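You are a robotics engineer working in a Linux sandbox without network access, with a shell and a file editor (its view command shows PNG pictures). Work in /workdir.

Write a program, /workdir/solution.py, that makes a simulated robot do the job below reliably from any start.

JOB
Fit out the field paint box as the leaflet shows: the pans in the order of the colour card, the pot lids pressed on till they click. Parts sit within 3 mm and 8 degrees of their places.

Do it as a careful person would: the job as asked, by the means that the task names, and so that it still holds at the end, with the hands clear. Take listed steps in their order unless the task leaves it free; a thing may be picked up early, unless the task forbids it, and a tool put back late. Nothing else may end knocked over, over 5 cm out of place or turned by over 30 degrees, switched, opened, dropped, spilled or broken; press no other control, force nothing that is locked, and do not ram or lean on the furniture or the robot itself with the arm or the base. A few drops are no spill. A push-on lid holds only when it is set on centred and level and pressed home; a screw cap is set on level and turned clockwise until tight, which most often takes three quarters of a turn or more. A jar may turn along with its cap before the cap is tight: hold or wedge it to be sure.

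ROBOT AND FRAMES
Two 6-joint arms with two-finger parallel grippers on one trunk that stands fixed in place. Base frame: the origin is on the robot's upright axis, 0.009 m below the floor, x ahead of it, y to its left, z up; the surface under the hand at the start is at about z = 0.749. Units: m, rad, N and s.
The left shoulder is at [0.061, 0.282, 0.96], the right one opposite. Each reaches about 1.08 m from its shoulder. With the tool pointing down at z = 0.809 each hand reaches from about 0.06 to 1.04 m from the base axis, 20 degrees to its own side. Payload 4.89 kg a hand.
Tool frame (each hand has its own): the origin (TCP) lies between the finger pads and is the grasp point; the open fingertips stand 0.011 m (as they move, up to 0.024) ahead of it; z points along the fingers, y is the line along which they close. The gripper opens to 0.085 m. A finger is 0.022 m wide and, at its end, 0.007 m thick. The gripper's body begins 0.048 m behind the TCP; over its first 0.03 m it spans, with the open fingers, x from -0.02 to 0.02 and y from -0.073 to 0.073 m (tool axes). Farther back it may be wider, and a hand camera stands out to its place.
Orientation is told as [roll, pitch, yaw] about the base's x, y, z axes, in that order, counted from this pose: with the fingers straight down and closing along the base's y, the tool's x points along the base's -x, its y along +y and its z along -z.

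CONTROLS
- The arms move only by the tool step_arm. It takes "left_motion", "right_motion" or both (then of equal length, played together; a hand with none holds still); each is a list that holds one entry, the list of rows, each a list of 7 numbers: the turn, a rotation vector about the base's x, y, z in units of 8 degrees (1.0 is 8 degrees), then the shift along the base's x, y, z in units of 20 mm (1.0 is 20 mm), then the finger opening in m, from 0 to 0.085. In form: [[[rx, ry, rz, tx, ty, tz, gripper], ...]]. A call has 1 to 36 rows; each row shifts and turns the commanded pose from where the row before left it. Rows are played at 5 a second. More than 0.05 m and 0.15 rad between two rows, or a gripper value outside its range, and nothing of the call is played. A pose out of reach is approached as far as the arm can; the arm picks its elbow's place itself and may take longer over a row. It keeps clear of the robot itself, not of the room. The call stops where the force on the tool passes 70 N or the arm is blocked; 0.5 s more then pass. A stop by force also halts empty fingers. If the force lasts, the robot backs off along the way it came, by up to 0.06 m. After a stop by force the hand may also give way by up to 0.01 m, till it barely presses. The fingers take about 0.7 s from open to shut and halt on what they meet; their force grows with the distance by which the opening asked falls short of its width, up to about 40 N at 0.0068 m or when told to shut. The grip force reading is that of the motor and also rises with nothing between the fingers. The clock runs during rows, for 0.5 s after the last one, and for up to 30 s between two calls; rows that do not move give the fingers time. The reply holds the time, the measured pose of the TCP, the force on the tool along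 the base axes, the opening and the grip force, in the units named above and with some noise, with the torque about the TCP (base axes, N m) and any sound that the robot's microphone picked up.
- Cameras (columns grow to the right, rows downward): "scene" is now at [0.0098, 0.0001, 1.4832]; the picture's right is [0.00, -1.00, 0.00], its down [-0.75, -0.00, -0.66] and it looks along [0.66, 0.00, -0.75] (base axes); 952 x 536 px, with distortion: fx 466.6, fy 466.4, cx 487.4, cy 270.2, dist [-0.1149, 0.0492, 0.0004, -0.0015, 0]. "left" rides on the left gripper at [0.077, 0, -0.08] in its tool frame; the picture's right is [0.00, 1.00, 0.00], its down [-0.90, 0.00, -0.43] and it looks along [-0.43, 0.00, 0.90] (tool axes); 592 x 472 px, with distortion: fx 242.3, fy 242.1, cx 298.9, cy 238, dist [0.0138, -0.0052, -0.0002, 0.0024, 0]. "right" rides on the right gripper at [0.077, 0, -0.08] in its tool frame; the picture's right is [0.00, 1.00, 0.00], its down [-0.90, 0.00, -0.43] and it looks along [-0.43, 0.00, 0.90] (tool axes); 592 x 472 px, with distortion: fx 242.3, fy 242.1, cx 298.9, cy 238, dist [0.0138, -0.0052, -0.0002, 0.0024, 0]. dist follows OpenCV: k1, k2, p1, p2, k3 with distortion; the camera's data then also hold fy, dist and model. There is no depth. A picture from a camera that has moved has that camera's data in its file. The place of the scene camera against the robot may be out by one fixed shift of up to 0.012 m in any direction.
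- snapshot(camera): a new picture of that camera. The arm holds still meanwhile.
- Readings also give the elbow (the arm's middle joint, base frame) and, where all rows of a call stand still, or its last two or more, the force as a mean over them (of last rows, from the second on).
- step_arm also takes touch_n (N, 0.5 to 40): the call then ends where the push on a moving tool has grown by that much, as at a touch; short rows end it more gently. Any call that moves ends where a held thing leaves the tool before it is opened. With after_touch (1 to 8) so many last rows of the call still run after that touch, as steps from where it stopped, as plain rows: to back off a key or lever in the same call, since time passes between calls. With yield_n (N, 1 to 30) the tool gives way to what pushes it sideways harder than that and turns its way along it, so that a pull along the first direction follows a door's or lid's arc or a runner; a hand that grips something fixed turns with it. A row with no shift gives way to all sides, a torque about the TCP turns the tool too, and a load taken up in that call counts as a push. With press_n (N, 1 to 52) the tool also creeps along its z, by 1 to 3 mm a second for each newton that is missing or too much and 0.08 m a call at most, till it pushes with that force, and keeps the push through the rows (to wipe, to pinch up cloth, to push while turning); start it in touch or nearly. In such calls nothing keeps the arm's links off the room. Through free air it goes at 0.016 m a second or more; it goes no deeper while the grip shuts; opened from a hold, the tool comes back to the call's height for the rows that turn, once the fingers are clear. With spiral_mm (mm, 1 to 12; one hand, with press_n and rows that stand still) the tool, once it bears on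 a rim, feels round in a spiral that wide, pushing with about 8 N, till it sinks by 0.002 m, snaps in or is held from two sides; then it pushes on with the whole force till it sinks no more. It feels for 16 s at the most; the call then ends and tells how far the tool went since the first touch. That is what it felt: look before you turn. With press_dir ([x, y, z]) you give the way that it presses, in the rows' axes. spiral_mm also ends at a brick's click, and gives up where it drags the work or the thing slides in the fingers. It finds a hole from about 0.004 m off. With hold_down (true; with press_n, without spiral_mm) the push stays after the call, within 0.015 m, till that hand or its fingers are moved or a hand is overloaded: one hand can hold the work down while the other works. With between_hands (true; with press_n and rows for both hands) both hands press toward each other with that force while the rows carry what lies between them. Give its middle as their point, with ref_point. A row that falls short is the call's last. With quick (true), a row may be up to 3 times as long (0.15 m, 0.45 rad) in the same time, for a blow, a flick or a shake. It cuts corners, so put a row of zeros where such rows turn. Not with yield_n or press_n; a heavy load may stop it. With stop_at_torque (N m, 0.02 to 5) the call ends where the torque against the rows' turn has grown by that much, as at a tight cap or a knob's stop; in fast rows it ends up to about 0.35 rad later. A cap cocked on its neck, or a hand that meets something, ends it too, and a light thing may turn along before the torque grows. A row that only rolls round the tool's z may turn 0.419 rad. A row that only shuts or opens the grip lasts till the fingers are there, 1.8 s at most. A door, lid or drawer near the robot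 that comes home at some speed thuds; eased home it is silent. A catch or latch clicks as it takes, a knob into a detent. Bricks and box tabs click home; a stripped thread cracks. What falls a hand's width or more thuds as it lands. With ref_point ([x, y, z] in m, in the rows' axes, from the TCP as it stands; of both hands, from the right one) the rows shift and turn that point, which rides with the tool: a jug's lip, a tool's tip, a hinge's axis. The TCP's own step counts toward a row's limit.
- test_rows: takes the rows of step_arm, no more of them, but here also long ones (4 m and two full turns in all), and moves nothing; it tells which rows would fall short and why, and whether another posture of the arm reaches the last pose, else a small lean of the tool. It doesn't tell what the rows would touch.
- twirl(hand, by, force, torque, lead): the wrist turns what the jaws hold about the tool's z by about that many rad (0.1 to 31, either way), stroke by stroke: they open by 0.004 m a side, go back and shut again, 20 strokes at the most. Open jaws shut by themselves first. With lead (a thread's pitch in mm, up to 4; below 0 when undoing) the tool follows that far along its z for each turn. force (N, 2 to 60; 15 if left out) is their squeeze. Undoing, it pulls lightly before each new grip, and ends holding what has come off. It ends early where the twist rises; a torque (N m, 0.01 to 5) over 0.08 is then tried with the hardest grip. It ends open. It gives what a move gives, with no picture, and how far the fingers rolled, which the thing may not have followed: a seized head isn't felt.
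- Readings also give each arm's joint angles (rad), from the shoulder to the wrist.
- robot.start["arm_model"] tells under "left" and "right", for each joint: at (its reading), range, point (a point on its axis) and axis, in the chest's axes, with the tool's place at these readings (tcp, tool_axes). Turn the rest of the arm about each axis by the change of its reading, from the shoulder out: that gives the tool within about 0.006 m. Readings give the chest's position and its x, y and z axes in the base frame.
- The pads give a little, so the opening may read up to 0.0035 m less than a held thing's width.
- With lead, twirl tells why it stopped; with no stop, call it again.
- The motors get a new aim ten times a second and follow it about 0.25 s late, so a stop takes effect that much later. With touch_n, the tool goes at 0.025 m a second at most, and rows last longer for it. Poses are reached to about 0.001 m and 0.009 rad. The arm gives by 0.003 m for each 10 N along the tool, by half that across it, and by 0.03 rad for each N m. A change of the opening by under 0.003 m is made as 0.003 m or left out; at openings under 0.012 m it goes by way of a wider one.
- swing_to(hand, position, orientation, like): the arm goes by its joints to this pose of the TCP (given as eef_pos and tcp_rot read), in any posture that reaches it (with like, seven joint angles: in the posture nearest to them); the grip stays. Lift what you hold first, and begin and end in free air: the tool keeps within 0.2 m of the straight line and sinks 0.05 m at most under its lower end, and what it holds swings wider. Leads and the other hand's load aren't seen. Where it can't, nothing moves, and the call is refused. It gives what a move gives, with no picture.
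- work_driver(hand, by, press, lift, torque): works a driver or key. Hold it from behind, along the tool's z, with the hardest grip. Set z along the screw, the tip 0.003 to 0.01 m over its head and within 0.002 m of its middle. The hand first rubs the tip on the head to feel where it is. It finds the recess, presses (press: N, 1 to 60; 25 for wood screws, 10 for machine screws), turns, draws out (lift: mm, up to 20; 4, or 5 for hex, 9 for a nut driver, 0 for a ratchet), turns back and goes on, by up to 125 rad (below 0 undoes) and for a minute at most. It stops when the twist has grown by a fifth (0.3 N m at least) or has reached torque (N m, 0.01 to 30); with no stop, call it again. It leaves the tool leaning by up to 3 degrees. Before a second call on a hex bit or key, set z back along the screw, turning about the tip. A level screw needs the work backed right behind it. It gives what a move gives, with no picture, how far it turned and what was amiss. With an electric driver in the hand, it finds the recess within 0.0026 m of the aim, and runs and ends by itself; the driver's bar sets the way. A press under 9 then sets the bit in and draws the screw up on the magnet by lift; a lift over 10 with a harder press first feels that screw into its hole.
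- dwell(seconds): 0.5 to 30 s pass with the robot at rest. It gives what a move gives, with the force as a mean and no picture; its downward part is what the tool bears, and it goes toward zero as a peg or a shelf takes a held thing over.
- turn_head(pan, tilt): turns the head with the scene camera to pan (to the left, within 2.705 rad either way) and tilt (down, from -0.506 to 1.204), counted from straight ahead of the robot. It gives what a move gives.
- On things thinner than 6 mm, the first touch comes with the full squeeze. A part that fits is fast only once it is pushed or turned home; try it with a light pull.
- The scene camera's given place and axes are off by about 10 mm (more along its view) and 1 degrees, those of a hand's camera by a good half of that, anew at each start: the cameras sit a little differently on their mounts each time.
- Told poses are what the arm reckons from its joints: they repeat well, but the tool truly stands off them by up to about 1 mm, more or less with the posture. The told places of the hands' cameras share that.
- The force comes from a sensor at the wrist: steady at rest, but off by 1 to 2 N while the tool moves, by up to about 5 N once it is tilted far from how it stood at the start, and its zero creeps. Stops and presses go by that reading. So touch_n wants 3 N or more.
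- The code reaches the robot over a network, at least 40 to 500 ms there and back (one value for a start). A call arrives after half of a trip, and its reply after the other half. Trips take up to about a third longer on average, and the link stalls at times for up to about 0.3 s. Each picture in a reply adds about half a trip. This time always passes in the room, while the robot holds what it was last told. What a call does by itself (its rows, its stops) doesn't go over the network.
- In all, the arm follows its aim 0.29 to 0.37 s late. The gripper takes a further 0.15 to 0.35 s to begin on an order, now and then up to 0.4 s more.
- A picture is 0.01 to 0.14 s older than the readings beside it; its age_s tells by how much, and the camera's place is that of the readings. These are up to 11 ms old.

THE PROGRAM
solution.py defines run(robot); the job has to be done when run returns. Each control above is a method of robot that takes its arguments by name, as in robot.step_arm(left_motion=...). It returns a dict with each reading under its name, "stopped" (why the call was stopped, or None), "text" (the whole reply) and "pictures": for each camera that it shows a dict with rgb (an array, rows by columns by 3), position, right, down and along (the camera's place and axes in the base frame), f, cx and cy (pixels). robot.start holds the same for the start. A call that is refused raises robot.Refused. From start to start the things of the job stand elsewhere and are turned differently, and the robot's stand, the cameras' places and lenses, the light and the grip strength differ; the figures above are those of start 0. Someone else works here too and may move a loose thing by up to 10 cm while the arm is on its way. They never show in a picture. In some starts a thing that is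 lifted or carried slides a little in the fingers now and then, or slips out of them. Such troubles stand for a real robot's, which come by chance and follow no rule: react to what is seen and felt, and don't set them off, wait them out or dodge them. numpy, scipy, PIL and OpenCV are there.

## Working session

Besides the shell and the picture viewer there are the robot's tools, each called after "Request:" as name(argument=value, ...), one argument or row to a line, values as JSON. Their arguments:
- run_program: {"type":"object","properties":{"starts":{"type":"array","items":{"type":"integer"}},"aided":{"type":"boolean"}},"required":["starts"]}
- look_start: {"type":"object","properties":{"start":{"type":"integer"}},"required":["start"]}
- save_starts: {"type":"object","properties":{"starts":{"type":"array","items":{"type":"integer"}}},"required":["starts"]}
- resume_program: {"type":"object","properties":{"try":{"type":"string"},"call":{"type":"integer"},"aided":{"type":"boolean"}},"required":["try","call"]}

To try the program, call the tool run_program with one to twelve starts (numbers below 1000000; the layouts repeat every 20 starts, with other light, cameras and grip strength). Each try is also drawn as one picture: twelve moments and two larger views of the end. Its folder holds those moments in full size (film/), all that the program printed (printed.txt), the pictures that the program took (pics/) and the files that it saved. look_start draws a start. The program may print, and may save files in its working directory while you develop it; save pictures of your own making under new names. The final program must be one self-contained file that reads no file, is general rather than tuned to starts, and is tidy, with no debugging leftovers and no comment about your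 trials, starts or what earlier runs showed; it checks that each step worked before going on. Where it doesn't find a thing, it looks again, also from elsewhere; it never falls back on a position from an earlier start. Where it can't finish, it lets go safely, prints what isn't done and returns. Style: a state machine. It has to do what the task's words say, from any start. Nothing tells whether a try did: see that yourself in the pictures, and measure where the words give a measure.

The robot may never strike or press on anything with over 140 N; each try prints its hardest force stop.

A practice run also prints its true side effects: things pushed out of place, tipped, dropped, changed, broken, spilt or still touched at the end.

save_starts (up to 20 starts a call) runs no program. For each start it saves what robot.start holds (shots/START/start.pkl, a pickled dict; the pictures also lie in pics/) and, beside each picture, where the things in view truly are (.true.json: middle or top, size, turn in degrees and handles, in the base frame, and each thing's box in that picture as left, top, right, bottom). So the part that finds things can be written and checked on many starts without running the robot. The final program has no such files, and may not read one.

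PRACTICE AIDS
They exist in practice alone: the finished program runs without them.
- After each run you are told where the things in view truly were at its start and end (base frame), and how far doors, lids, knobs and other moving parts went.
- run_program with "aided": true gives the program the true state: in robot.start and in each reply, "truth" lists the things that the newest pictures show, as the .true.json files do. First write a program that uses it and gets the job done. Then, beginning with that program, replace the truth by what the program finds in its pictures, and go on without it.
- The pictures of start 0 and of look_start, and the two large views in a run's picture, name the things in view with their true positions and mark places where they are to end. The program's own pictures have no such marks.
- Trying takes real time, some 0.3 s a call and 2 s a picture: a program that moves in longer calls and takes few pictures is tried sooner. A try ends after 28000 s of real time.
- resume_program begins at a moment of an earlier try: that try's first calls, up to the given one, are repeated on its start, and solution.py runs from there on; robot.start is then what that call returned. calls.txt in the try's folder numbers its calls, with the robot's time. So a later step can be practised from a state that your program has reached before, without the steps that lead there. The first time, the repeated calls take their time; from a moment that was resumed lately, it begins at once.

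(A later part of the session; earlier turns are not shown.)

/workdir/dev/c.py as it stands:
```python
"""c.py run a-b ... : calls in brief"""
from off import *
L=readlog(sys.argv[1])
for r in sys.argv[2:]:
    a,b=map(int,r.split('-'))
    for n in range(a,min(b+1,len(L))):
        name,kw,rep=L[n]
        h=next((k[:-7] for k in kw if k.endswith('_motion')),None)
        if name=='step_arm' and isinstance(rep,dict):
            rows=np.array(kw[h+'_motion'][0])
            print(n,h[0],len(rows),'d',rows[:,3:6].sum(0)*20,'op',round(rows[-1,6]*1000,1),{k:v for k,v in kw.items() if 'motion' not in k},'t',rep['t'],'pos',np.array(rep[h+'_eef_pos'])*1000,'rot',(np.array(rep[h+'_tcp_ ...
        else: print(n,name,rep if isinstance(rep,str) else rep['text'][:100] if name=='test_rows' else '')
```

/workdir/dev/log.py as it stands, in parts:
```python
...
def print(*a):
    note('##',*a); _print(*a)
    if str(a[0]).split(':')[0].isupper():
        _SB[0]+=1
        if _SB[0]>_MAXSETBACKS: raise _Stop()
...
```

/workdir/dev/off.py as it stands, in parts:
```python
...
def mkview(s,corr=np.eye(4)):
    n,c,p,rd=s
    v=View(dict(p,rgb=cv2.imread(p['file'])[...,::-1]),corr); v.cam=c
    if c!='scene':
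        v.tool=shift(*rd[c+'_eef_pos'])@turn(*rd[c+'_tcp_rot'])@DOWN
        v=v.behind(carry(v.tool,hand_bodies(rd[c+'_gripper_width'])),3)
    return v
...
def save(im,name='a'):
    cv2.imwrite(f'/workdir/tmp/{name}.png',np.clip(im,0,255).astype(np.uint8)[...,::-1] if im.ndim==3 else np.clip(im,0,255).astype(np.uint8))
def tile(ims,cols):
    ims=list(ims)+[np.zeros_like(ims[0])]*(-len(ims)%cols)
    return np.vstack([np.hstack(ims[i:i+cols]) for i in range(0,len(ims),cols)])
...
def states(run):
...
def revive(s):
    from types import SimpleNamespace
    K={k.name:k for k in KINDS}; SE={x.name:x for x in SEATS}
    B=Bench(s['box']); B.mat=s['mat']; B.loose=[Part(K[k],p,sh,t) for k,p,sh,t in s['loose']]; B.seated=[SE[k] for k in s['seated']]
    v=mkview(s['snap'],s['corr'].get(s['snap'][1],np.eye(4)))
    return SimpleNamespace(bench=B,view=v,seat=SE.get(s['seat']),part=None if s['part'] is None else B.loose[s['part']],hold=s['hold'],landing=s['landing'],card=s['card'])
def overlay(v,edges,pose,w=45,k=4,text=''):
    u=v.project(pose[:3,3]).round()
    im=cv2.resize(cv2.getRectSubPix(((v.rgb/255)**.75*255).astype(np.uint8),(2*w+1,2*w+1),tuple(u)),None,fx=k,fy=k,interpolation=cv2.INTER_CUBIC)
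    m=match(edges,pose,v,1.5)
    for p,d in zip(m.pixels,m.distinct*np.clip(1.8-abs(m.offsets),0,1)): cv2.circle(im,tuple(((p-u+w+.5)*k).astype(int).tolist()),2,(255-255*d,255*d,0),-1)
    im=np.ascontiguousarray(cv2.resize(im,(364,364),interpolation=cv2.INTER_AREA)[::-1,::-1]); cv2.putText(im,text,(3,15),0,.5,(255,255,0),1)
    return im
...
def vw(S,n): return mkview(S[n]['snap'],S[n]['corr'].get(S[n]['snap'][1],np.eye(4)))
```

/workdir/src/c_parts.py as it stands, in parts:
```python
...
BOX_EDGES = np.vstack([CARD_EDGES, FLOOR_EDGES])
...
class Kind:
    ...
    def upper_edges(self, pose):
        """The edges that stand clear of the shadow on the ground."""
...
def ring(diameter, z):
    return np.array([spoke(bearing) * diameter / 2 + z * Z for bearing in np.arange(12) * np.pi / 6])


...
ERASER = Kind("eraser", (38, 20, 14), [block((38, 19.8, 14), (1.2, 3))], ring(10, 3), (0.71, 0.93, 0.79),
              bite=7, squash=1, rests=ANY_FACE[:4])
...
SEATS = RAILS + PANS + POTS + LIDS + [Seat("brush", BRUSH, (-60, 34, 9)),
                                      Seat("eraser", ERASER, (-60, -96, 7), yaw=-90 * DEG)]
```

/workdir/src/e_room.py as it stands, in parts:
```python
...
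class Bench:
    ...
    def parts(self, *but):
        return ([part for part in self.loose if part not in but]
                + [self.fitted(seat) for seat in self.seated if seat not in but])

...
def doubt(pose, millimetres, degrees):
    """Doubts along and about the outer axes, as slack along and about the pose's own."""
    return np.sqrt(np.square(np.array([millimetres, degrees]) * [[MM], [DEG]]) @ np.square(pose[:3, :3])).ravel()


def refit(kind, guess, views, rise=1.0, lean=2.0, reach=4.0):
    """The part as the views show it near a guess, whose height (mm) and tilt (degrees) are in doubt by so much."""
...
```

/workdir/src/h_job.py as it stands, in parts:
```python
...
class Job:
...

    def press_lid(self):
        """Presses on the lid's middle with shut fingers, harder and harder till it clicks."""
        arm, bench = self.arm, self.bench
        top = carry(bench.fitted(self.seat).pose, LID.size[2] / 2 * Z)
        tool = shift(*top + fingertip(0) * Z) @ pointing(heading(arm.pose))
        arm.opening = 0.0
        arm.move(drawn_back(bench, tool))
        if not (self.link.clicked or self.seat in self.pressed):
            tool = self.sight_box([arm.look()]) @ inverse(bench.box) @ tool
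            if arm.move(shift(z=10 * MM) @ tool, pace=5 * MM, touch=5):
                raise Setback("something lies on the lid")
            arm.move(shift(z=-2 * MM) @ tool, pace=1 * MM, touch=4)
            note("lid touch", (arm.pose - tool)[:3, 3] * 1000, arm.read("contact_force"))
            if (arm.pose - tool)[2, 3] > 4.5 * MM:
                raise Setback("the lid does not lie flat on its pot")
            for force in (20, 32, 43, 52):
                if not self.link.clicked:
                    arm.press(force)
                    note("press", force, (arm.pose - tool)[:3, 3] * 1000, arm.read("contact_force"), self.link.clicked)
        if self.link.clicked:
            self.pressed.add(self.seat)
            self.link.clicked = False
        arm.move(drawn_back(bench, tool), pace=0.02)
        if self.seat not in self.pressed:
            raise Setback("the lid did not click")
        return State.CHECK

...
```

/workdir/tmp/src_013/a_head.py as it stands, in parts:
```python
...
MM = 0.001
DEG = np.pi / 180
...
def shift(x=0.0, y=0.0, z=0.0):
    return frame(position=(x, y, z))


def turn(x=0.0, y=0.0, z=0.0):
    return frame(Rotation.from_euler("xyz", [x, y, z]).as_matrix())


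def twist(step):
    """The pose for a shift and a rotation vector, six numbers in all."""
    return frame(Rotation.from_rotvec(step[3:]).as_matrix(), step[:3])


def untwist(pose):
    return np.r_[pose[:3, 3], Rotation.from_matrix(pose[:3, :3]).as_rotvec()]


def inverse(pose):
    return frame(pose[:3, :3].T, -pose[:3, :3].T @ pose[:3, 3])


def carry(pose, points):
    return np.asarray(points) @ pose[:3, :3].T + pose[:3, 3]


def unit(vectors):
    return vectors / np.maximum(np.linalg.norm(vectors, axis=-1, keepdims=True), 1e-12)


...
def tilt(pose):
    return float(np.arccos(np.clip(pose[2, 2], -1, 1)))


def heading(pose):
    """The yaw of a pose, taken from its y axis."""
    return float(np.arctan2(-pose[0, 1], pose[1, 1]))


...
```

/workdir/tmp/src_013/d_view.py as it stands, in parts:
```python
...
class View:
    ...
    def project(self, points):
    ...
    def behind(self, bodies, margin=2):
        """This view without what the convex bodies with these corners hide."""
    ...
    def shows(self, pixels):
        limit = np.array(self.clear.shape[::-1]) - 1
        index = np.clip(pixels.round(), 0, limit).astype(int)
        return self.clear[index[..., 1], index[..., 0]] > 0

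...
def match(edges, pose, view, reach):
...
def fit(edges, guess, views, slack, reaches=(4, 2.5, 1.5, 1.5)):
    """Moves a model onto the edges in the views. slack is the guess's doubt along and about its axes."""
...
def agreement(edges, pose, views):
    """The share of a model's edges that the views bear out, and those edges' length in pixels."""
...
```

View /workdir/tmp/a.png

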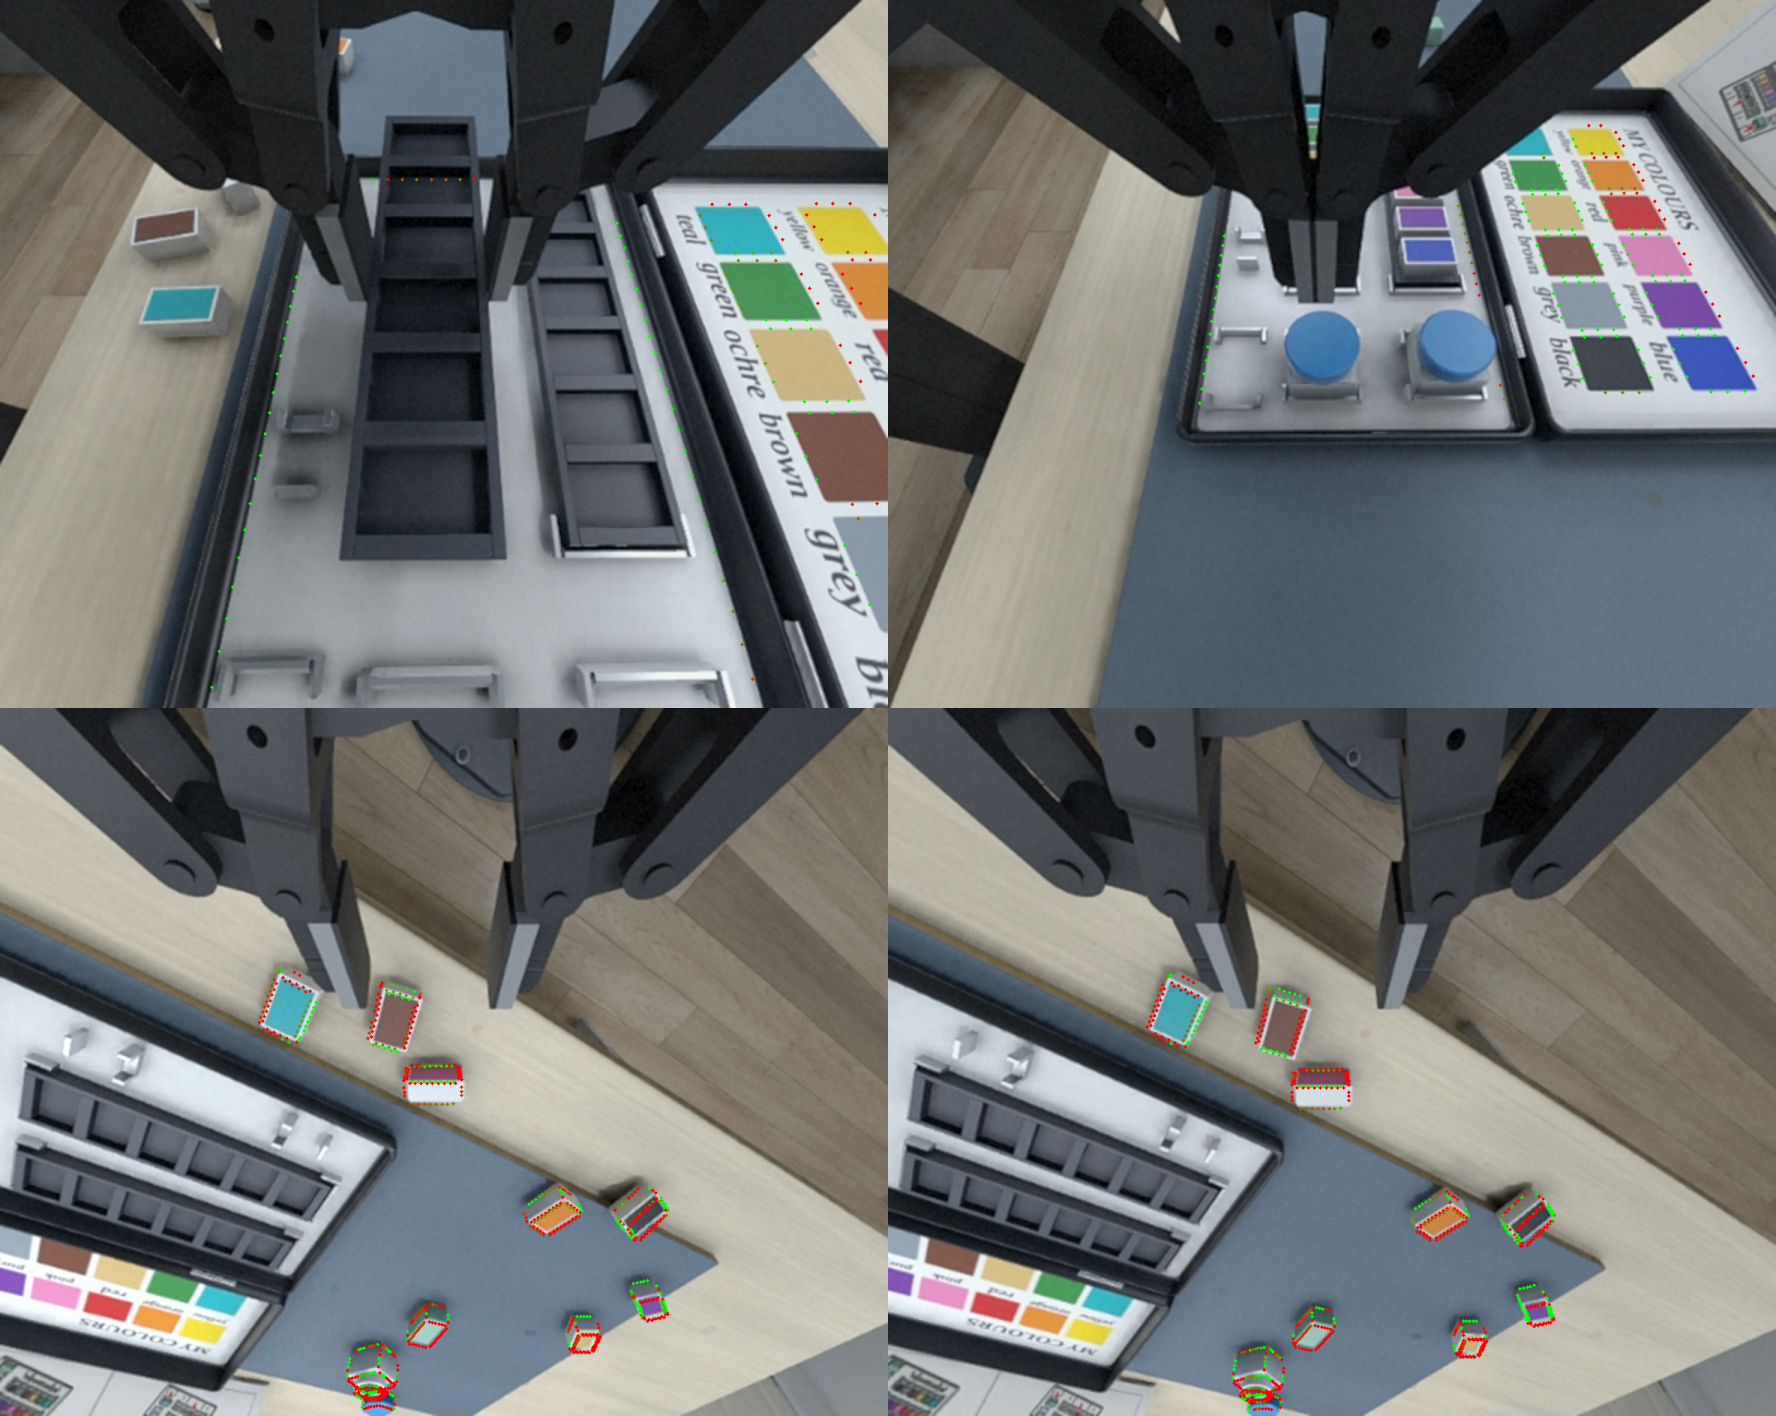

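```bash
cd /workdir/dev && export OMP_NUM_THREADS=1 && cat > t17.py <<'E'
from off import *
run=sys.argv[1]
S=states(run); last=S[max(S)]
for hand in ('left','right'):
  k=0
  for n,s in S.items():
    if s['snap'][1]!=hand: continue
    if not(n<75 or 'insert' in s['stack'] or 'press_lid' in s['stack']): continue
    r=revive(s); v=mkview(s['snap'],last['corr'][hand]); v=v.behind([p.body for p in r.bench.parts()])
    B=last['box']
    box=fit(BOX_EDGES,B,[v],doubt(B,[4]*3,[1]*3),(8,6,4,2.5,1.5,1.5)); a=agreement(BOX_EDGES,box,[v])
    if a[1]>900:
        k+=1
        if n<75 or k%2: print(hand,n,'yaw %.0f lean %.0f'%(heading(v.tool)/DEG,180-tilt(v.tool)/DEG),'%.2f %d'%a,untwist(inverse(B)@box)*np.repeat([1000,1/DEG],3))
E
python3 t17.py 016_start7; python3 c.py 016_start7 125-128 149-152; python3 c.py 016_start10 110-113
```

```text
left 6 yaw 7 lean 0 1.00 1595 [0.99 1.05 0.19 0.13 0.42 0.04]
left 9 yaw 57 lean 12 1.00 2234 [ 1.45  0.69  0.64 -0.01  0.76  0.16]
left 12 yaw 97 lean 20 1.00 2522 [ 1.84  1.17  1.15 -0.39  0.62 -0.1 ]
left 15 yaw -83 lean 20 1.00 2569 [ 0.92  0.75 -1.   -0.11 -0.11  0.07]
left 18 yaw -43 lean 12 1.00 2213 [ 1.37  0.7  -0.42  0.03 -0.06  0.15]
left 24 yaw 7 lean 10 1.00 1879 [1.6  0.07 0.01 0.03 0.33 0.04]
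left 27 yaw 7 lean 10 1.00 1704 [ 1.35  0.19 -0.87 -0.17  0.1   0.08]
left 299 yaw 97 lean 0 0.99 2646 [ 1.97  1.15  0.51 -0.43  0.71  0.04]
left 343 yaw 97 lean 0 0.99 2670 [ 2.08  1.22  0.29 -0.37  0.76  0.08]
left 403 yaw 96 lean 0 1.00 1770 [ 2.    0.94 -0.1  -0.37  0.77  0.13]
left 447 yaw 96 lean 0 1.00 2231 [ 1.98  0.83 -0.46 -0.3   0.83  0.12]
left 515 yaw 97 lean 0 1.00 1288 [ 2.1   0.99 -1.06 -0.38  0.8   0.11]
left 528 yaw 97 lean 0 1.00 1661 [ 1.87  0.68 -0.81 -0.32  0.94  0.13]
right 40 yaw 6 lean 0 1.00 1508 [ 0.24 -0.18  0.19 -0.09  0.11 -0.07]
right 43 yaw 57 lean 12 1.00 2162 [ 0.11  0.13  0.28 -0.03  0.23 -0.02]
right 46 yaw 96 lean 20 1.00 2511 [ 0.26  0.08  0.31 -0.11  0.18 -0.05]
right 49 yaw -83 lean 20 1.00 2557 [ 0.13 -0.11 -0.17 -0.07  0.13  0.03]
right 52 yaw -43 lean 12 1.00 2201 [ 0.22  0.32  0.04 -0.14  0.06  0.  ]
right 58 yaw 7 lean 10 1.00 1490 [ 0.13  0.21  0.46 -0.01  0.23 -0.01]
right 61 yaw 7 lean 10 1.00 1646 [-0.21  0.55 -0.33  0.1   0.06 -0.04]
right 284 yaw 97 lean 0 0.98 2253 [ 0.18  0.13  0.4  -0.23  0.18 -0.07]
right 358 yaw 97 lean 0 0.98 2441 [ 0.51  0.23  0.03 -0.08  0.23 -0.02]
right 432 yaw 97 lean 0 1.00 2074 [ 0.46  0.1   0.04 -0.04  0.28  0.  ]
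right 494 yaw 96 lean 0 1.00 994 [ 0.09 -0.05  1.14 -0.11  0.49  0.03]
right 556 yaw 97 lean 0 1.00 906 [ 0.46 -0.11 -0.42 -0.15  0.12  0.05]
125 l 26 d [-178.13 -117.85  -19.45] op 39.0 {} t 209.1 pos [392.4  93.1 803.4] rot [  -0.2   54.9 -141.3] F [-0.5, -0.1, -0.9] w 39.2 0.0  
126 snapshot 
127 l 19 d [ 50.7   43.65 -48.25] op 39.0 {'touch_n': 6} t 213.9 pos [437.8 131.6 761.5] rot [   0.9   55.5 -140.9] F [0.3, 0.8, 0.4] w 39.2 0.0 row 17 (left hand): the force on the tool changed by as much as was asked 
128 l 5 d [ 0.    0.   41.17] op 39.0 {} t 215.9 pos [436.6 131.4 801.7] rot [   0.4   55.1 -141.3] F [-1.0, -0.1, -1.3] w 39.2 0.1  
149 l 26 d [-178.88 -116.41  -18.73] op 39.0 {} t 249.7 pos [390.6  91.5 802.7] rot [   0.3   54.8 -140.6] F [-0.5, 0.3, 0.2] w 39.2 0.0  
150 snapshot 
151 l 19 d [ 51.83  44.68 -48.29] op 39.0 {'touch_n': 6} t 254.3 pos [434.3 129.3 764.4] rot [   0.6   54.9 -140.8] F [-0.4, 0.5, 2.2] w 39.2 0.0 row 17 (left hand): the force on the tool changed by as much as was asked 
152 l 4 d [ 0.    0.   38.39] op 39.0 {} t 256.1 pos [433.3 129.2 801.1] rot [   0.3   54.8 -141. ] F [-0.9, -0.2, -1.4] w 39.2 0.0  
110 r 11 d [ 310.91   46.78 -184.95] op 46.0 {} t 167.6 pos [ 810.7 -374.3  825.1] rot [  0.1   0.2 -58.3] F [-0.1, 0.8, -0.4] w 46.1 0.0  
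111 snapshot 
112 r 13 d [  0.29   0.42 -45.19] op 46.0 {'touch_n': 6} t 171.1 pos [ 811.7 -373.5  784.2] rot [ -0.1  -0.2 -58.3] F [-1.2, 0.1, 1.4] w 46.1 0.0 row 12 (right hand): the force on the tool changed by as much as was asked 
113 r 4 d [ 0.    0.   35.22] op 46.0 {} t 172.8 pos [ 811.4 -373.2  819.6] rot [ -0.2  -0.2 -58.3] F [-0.3, 0.4, -0.7] w 46.1 0.0  
```

```bash
cd /workdir/dev && export OMP_NUM_THREADS=1 && cat > t18.py <<'E'
from off import *
for run in sys.argv[1:]:
  S=states(run); last=S[max(S)]
  for hand in ('left','right'):
    V=[];M=[];early=[]
    B=last['box']
    for n,s in S.items():
        if s['snap'][1]!=hand or 'far pot' in s['seated']: continue
        r=revive(s); v=mkview(s['snap'],last['corr'][hand]); v=v.behind([p.body for p in r.bench.parts()])
        box=fit(BOX_EDGES,B,[v],doubt(B,[4]*3,[1]*3),(8,6,4,2.5,1.5,1.5)); a=agreement(BOX_EDGES,box,[v])
        if a[1]>200 and a[0]>0.8: V.append(v); M.append(match(BOX_EDGES,box,v,1.5)); early.append(n<75)
    F=[(v.focal.copy(),v.middle.copy(),v.lens.copy()) for v in V]
    def misses(x,mode,use):
        box=B@shift(*x[6:9]*MM)@turn(z=x[9]*1e-3); out=[]
        if mode=='boxtilt': box=box@turn(x[10]*1e-3,x[11]*1e-3)
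        for v,m,f,u in zip(V,M,F,use):
            if not u: continue
            v.focal,v.middle,v.lens=f
            v.pose=v.told@twist(x[:6]*1e-3)
            if mode in('tcp','eye','wrist'):
                p={'tcp':v.tool[:3,3],'eye':v.eye,'wrist':carry(v.tool,-.24*Z)}[mode]; v.pose=shift(*p)@turn(*x[10:13]*1e-3)@shift(*-p)@v.pose
            if mode=='lens': v.focal=f[0]*(1+x[10]*1e-3); v.middle=f[1]+x[11:13]
            out.append(m.misses(v,box))
        return np.concatenate(out+[x[:6]/10,x[10:]/5])
    for mode in ('none','boxtilt','tcp','eye','wrist','lens'):
        x=least_squares(misses,np.zeros(13),loss='soft_l1',f_scale=.4,args=(mode,early)).x
        f=lambda use: np.percentile(abs(misses(x,mode,use)),85)
        print(run,hand,mode.ljust(8),'cal %.2f later %.2f'%(f(early),f(~np.array(early))),x.round(1))
E
(python3 t18.py 016_start7 016_start4 > ../tmp/o1 &  python3 t18.py 016_start1 016_start6 > ../tmp/o2; wait); cat ../tmp/o1 ../tmp/o2 | cut -c5-
```

```text
start7 left none     cal 0.70 later 1.76 [ -4.6  -0.1   4.7 -13.7  -0.6   9.    1.2   0.8  -0.4   0.6   0.    0.    0. ]
start7 left boxtilt  cal 0.66 later 1.60 [ -4.6   0.    4.8 -13.   -0.7   8.9   1.3   0.8  -0.1   0.6   1.4   2.8   0. ]
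start7 left tcp      cal 0.47 later 0.78 [ -3.6   0.3   4.6 -12.4  -5.2  -1.1   1.7   1.9  -0.3  -1.    7.9  -2.5  -8.9]
start7 left eye      cal 0.51 later 0.87 [ -3.2   0.4   4.7 -11.6  -4.9   2.8   2.    2.2  -0.2  -0.7   6.4  -2.7  -5.1]
start7 left wrist    cal 0.46 later 0.89 [ -3.5   0.4   4.6 -11.9  -5.8   5.2   2.4   2.8  -0.2  -0.7   5.6  -2.7  -2.6]
start7 left lens     cal 0.68 later 1.82 [ -4.3  -0.7   3.5 -13.8  -1.5   9.1   1.2   0.9  -0.4   0.3   6.2   0.1  -0.7]
start7 right none     cal 0.43 later 0.67 [-6.5  8.8  4.4 -0.4  4.9  0.1  0.  -0.  -0.  -0.   0.   0.   0. ]
start7 right boxtilt  cal 0.40 later 0.56 [-6.4  8.9  4.4  0.2  4.5 -0.1  0.1  0.1  0.2 -0.4 -1.7  2.   0. ]
start7 right tcp      cal 0.34 later 0.55 [-6.4  9.2  4.6  1.5  4.4 -3.3  0.5  0.2 -0.1 -0.4  2.2 -2.8 -3.5]
start7 right eye      cal 0.38 later 0.51 [-6.3  9.1  4.6  1.4  4.3 -1.9  0.6  0.2 -0.  -0.3  1.5 -2.5 -2.1]
start7 right wrist    cal 0.33 later 0.54 [-6.4  9.2  4.5  1.3  4.1 -1.   1.1  0.6 -0.  -0.6  1.9 -2.7 -1.2]
start7 right lens     cal 0.40 later 0.76 [-7.1  8.8  4.1 -1.1  4.7  0.2  0.   0.  -0.1 -0.   2.  -0.7  0.3]
start4 left none     cal 0.33 later 0.44 [ 4.9  1.3  8.6 -6.2 -7.5  3.3  0.6  0.1  0.4 -0.8  0.   0.   0. ]
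start4 left boxtilt  cal 0.33 later 0.44 [ 4.9  1.3  8.5 -6.3 -7.5  3.3  0.6  0.   0.3 -0.6  0.9 -0.4  0. ]
start4 left tcp      cal 0.31 later 0.52 [ 4.8  1.3  8.6 -6.3 -7.3  6.1  0.6  0.   0.3 -0.8 -0.7  0.3  3. ]
start4 left eye      cal 0.30 later 0.43 [ 4.8  1.2  8.6 -6.5 -7.6  4.9  0.5  0.2  0.3 -0.8  0.1  0.3  1.9]
start4 left wrist    cal 0.30 later 0.49 [ 4.7  1.3  8.6 -6.4 -6.7  4.4  0.5 -0.2  0.4 -0.7 -0.8  0.3  1.1]
start4 left lens     cal 0.30 later 0.53 [ 4.4  1.2  8.4 -5.9 -8.2  3.4  0.6  0.1  0.4 -0.7  0.7 -0.8 -0.3]
start4 right none     cal 0.51 later 0.66 [  1.7  -0.6 -12.7  10.   -6.   -5.4   0.   -0.    0.    0.1   0.    0.    0. ]
start4 right boxtilt  cal 0.46 later 0.66 [  1.8  -0.4 -12.6  10.6  -6.4  -5.2   0.2  -0.    0.2   0.2   0.5   3.1   0. ]
start4 right tcp      cal 0.45 later 0.77 [  1.8  -0.1 -12.7  11.6  -6.2  -0.6   0.4  -0.2  -0.    0.3  -1.8  -2.4   4.6]
start4 right eye      cal 0.45 later 0.82 [  1.4  -0.2 -12.6  11.6  -5.5  -2.6   0.6  -0.4   0.    0.5  -1.9  -2.2   2.6]
start4 right wrist    cal 0.45 later 0.73 [  1.6  -0.1 -12.8  11.7  -5.4  -3.4   1.   -0.3   0.1   0.2  -1.2  -2.6   1.6]
start4 right lens     cal 0.51 later 0.67 [  1.7  -0.8 -12.7  10.4  -5.9  -5.5   0.   -0.    0.    0.3   0.2  -0.   -0.4]
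start1 left none     cal 0.29 later 0.58 [-0.2 -0.5 -0.5  4.5  2.3  2.9  1.   0.8  0.4  1.3  0.   0.   0. ]
start1 left boxtilt  cal 0.29 later 0.57 [-0.2 -0.5 -0.5  4.4  2.2  2.9  1.   0.8  0.3  1.2 -0.1 -0.2  0. ]
start1 left tcp      cal 0.27 later 0.48 [-0.3 -0.6 -0.5  4.1  2.5  5.1  0.9  0.7  0.3  1.5 -0.9  0.7  2.1]
start1 left eye      cal 0.28 later 0.48 [-0.5 -0.6 -0.5  4.3  2.9  4.2  0.9  0.5  0.4  1.6 -1.1  0.5  1.1]
start1 left wrist    cal 0.27 later 0.47 [-0.3 -0.7 -0.5  3.9  2.8  3.7  0.7  0.6  0.3  1.5 -0.6  1.   0.6]
start1 left lens     cal 0.27 later 0.49 [-0.5 -0.7  0.1  5.4  2.2  3.1  1.   0.8  0.5  1.3 -3.2 -0.4 -0.4]
start1 right none     cal 0.46 later 0.59 [ 0.7 -5.8 -3.  -0.7 -2.3  1.   0.  -0.  -0.   0.1  0.   0.   0. ]
start1 right boxtilt  cal 0.40 later 0.57 [ 0.9 -5.8 -3.  -0.4 -2.8  1.1  0.1  0.2  0.1 -0.8 -2.4  2.4  0. ]
start1 right tcp      cal 0.38 later 0.69 [ 0.8 -5.2 -3.   2.2 -2.8  0.2  0.6  0.2 -0.  -0.4  0.6 -3.8 -0.9]
start1 right eye      cal 0.40 later 0.56 [ 0.9 -5.3 -2.9  1.7 -2.7  0.6  0.7  0.  -0.  -0.1 -0.1 -3.1 -0.5]
start1 right wrist    cal 0.36 later 0.68 [ 0.8 -5.2 -3.1  2.2 -2.6  0.9  1.5  0.4  0.1 -0.6  0.7 -3.9 -0.3]
start1 right lens     cal 0.44 later 0.62 [ 0.5 -6.2 -2.9  0.  -2.3  0.9 -0.  -0.   0.   0.2 -0.8 -0.3 -0.6]
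start6 left none     cal 0.40 later 0.94 [-3.1  4.3  1.   9.9  3.2 -4.3  1.  -0.6  0.3  0.7  0.   0.   0. ]
start6 left boxtilt  cal 0.37 later 0.91 [-3.1  4.2  0.9  9.5  3.1 -4.3  1.  -0.6  0.2  0.8  0.7 -1.5  0. ]
start6 left tcp      cal 0.33 later 0.57 [-3.3  3.9  1.   8.3  3.8 -1.6  0.7 -0.7  0.2  0.8 -1.   2.6  2.4]
start6 left eye      cal 0.33 later 0.60 [-3.4  3.9  0.9  8.2  3.9 -2.8  0.4 -0.8  0.2  0.8 -0.9  2.7  1.2]
start6 left wrist    cal 0.34 later 0.60 [-3.3  3.9  1.   8.4  4.2 -3.3  0.2 -0.9  0.2  0.8 -0.6  2.3  0.7]
start6 left lens     cal 0.38 later 1.13 [-3.4  4.3  0.6  9.6  2.6 -4.3  1.  -0.6  0.3  0.8  1.7 -0.6  0.2]
start6 right none     cal 0.60 later 0.94 [ 2.1 -0.8 -0.2  7.  -7.7 -6.5  0.  -0.  -0.   0.   0.   0.   0. ]
start6 right boxtilt  cal 0.58 later 1.01 [ 2.1 -0.7 -0.1  7.4 -7.8 -6.4  0.1 -0.   0.1  0.1  0.3  1.7  0. ]
start6 right tcp      cal 0.53 later 0.90 [ 2.  -0.7 -0.3  7.4 -7.5  0.9  0.2 -0.4 -0.   0.8 -2.9 -0.8  7.5]
start6 right eye      cal 0.54 later 0.69 [ 1.3 -0.7 -0.2  7.3 -6.1 -1.6  0.2 -0.8 -0.   0.9 -3.3 -0.4  4.7]
start6 right wrist    cal 0.51 later 0.97 [ 1.8 -0.6 -0.3  7.9 -6.4 -3.6  0.6 -0.7  0.1  0.7 -2.1 -1.4  2.7]
start6 right lens     cal 0.61 later 1.02 [ 2.1 -0.8 -0.8  6.5 -7.4 -6.5  0.  -0.  -0.  -0.   3.2  0.   0.2]
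```

```bash
cd /workdir/dev && export OMP_NUM_THREADS=1 && grep 'found rail' ../runs/016_start10/notes.txt; grep -E '^(58|59|6)[0-9]+ ' ../runs/016_start7/notes.txt | grep -v 'sits pan'; cat > t19.py <<'E'
from off import *
S=states('016_start7'); ims=[]
for a,b in ((584,595),(596,608)):
    ns=[n for n in S if a<=n<=b]; r=revive(S[ns[-1]]); V=[vw(S,n) for n in ns]; due=r.bench.box@SEATS[-1].pose
    for t in (0,-13,13):
        q=refit(ERASER,due@shift(z=abs(t)/13*.002)@turn(t*DEG),V,rise=2,lean=5,reach=2.5); print(ns,t,q.share,untwist(inverse(due)@q.pose)*np.repeat([1000,1/DEG],3))
        if t==0: ims+=[overlay(v,ERASER.upper_edges(due),q.pose,w=40) for v in V]
save(tile(ims,4))
E
python3 t19.py
```

```text
36 found rail 0.93 [199.07 191.69 -2.34] 0.00
70 found rail 0.98 [191.06 -331.24 -2.05] 0.00
93 found rail 0.85 [141.45 130.30 17.68] 6.57
125 found rail 0.93 [183.99 -302.05 -2.14] 0.00
580 nudge {'spiral_mm': 3} [4.76 2.37 -4.54] [0.40 0.50 -0.80]
583 box 1.00 265.84 [-0.52 0.44 -0.04]
583 sits eraser 1 0.75 [0.17 0.46 1.24 2.33 0.07 2.60]
595 box 0.95 3433.39 [0.51 0.87 0.05]
595 sits lid of the far pot 4 0.95 [0.79 0.06 0.29 -1.35 1.99 0.24]
595 sits lid of the near pot 4 0.96 [0.57 -0.25 0.47 -2.10 0.95 -0.28]
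595 sits brush 4 0.87 [0.96 -1.17 1.72 0.40 0.00 0.06]
595 sits eraser 4 0.96 [-0.43 0.68 1.00 -5.98 0.36 0.05]
595 ## INSPECT: the eraser is not as it should be
608 box 1.00 2139.95 [-0.72 0.28 0.10]
608 found eraser 0.98 [-61.55 -94.52 7.72] 13.23
609 plan eraser right 0.67 yaw 6.85 lean 13.23  0
611 pre 0.96 [1.00 -0.69 -0.27] 0.90
613 gripped -0.80 17.30 [0.10 1.00 -0.80] [-0.17 -0.36 0.29]
617 in hand 0.77 [-0.33 -0.05 -0.94 -0.02 0.00 0.27]
617 box 1.00 76.05 [-0.29 0.38 -0.07]
619 lowered [-0.03 -0.29 3.28] [-0.40 1.00 0.10] True
620 nudge {'yield_n': 2} [-0.68 0.01 -0.52] [0.20 -0.60 6.50]
623 box 1.00 66.08 [-0.14 0.32 -0.02]
623 sits eraser 1 0.90 [0.75 -0.75 0.39 -1.24 0.11 0.46]
635 box 1.00 3021.22 [-0.61 0.10 0.20]
635 sits lid of the far pot 4 0.94 [0.68 0.46 0.55 -1.70 1.22 0.05]
635 sits lid of the near pot 4 0.96 [0.33 -0.14 0.80 -2.76 0.57 0.15]
635 sits brush 4 0.87 [0.99 -1.05 1.32 -0.15 -0.00 0.02]
635 sits eraser 4 0.94 [-0.01 0.17 0.06 0.51 0.13 -0.12]
638 ## The paint box is fitted out.
638 ## real 947 cpu 84
[586, 589, 592, 595] 0 0.9564536063324082 [-1.34  1.08  1.04 -5.98  0.36 -0.09]
[586, 589, 592, 595] -13 0.9696927914997332 [-1.34  0.98  1.04 -6.98  0.36 -0.07]
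[586, 589, 592, 595] 13 0.8484954353977594 [-1.7   2.16  2.42  3.91 -0.37  0.18]
[599, 602, 605, 608] 0 0.9533500985355913 [-1.41 -0.37  1.43 -8.59 -0.13 -0.97]
[599, 602, 605, 608] -13 0.9558622058657584 [ -1.46  -1.1    1.82 -12.86  -0.19  -0.34]
[599, 602, 605, 608] 13 0.9106575077194538 [-1.67  0.6   2.2  -0.33  1.92 -1.05]
```

View /workdir/tmp/a.png

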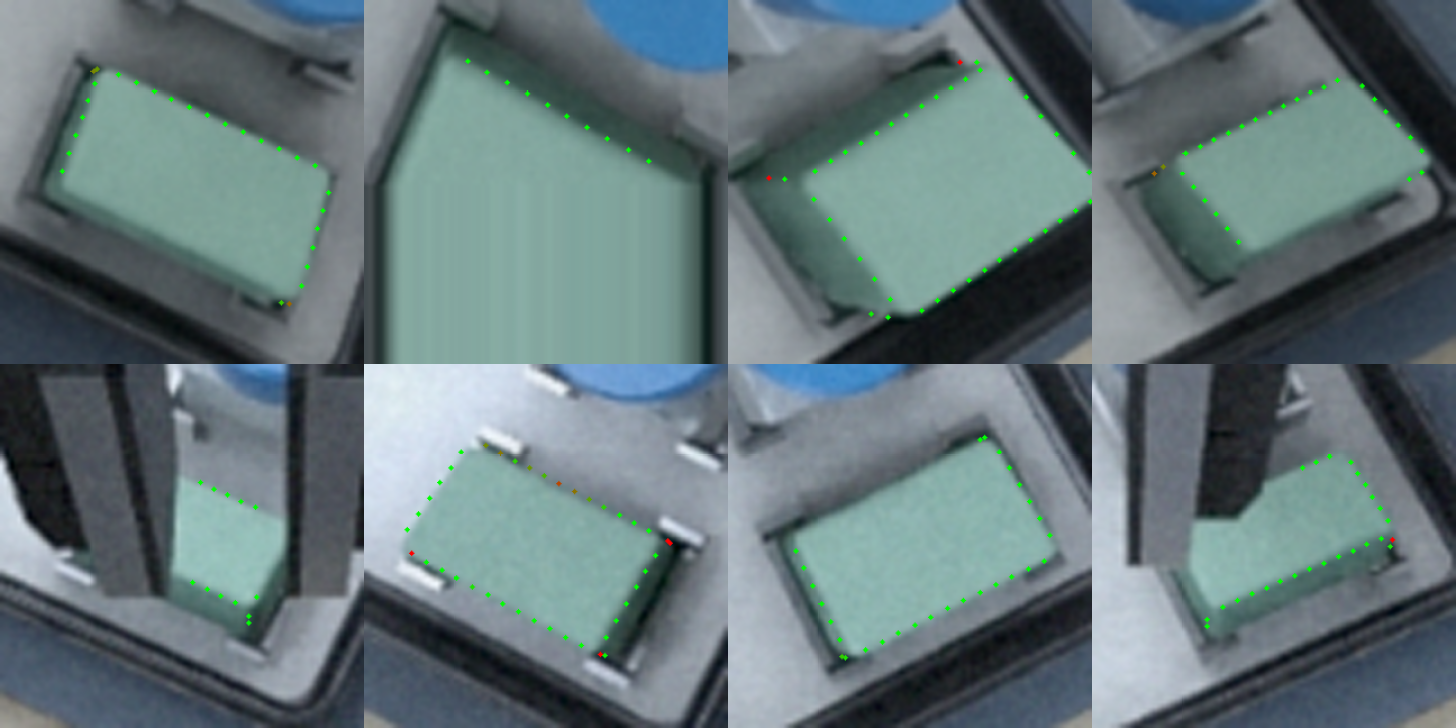

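```bash
cd /workdir/dev && export OMP_NUM_THREADS=1 && cat > t20.py <<'E'
from off import *
C=[]
for run in ('016_start8','016_start10','016_start1','016_start4'):
    S=states(run)
    for n,s in S.items():
        if n<75: continue
        pic=s['snap'][2]
        for y in (74,-6):
            p=carry(s['box'],np.array([-60,y,4])*MM); d=p-np.array(pic['position']); 
            C.append((np.linalg.norm(d)*(0.4+abs(unit(d)[2])),run,n,p,'brush' in s['seated'] or s['seat']=='brush',S))
C.sort(key=lambda c:c[0]); out={0:[],1:[]}; seen=Counter()
for d,run,n,p,full,S in C:
    if len(out[full])>=4 or seen[run,full]>=1: continue
    v=vw(S,n); u=v.project(p)
    if not v.shows(v.project(p+ring(30,0)*MM)).all(): continue
    seen[run,full]+=1
    out[full].append(cv2.resize(cv2.getRectSubPix(((v.rgb/255)**.8*255).astype(np.uint8),(80,80),tuple(u)),None,fx=5,fy=5,interpolation=cv2.INTER_CUBIC)[::-1,::-1])
    if len(out[0])+len(out[1])==8: break
save(tile(out[0]+out[1],4))
E
python3 t20.py; ls ../tmp | head -30; ls ../pics | head
```

```text
a.png
b.png
ba0.pkl
c.png
col.pkl
det.pkl
m0.png
m1.png
m2.png
m3.png
o1
o2
src_013
sweep.pkl
```

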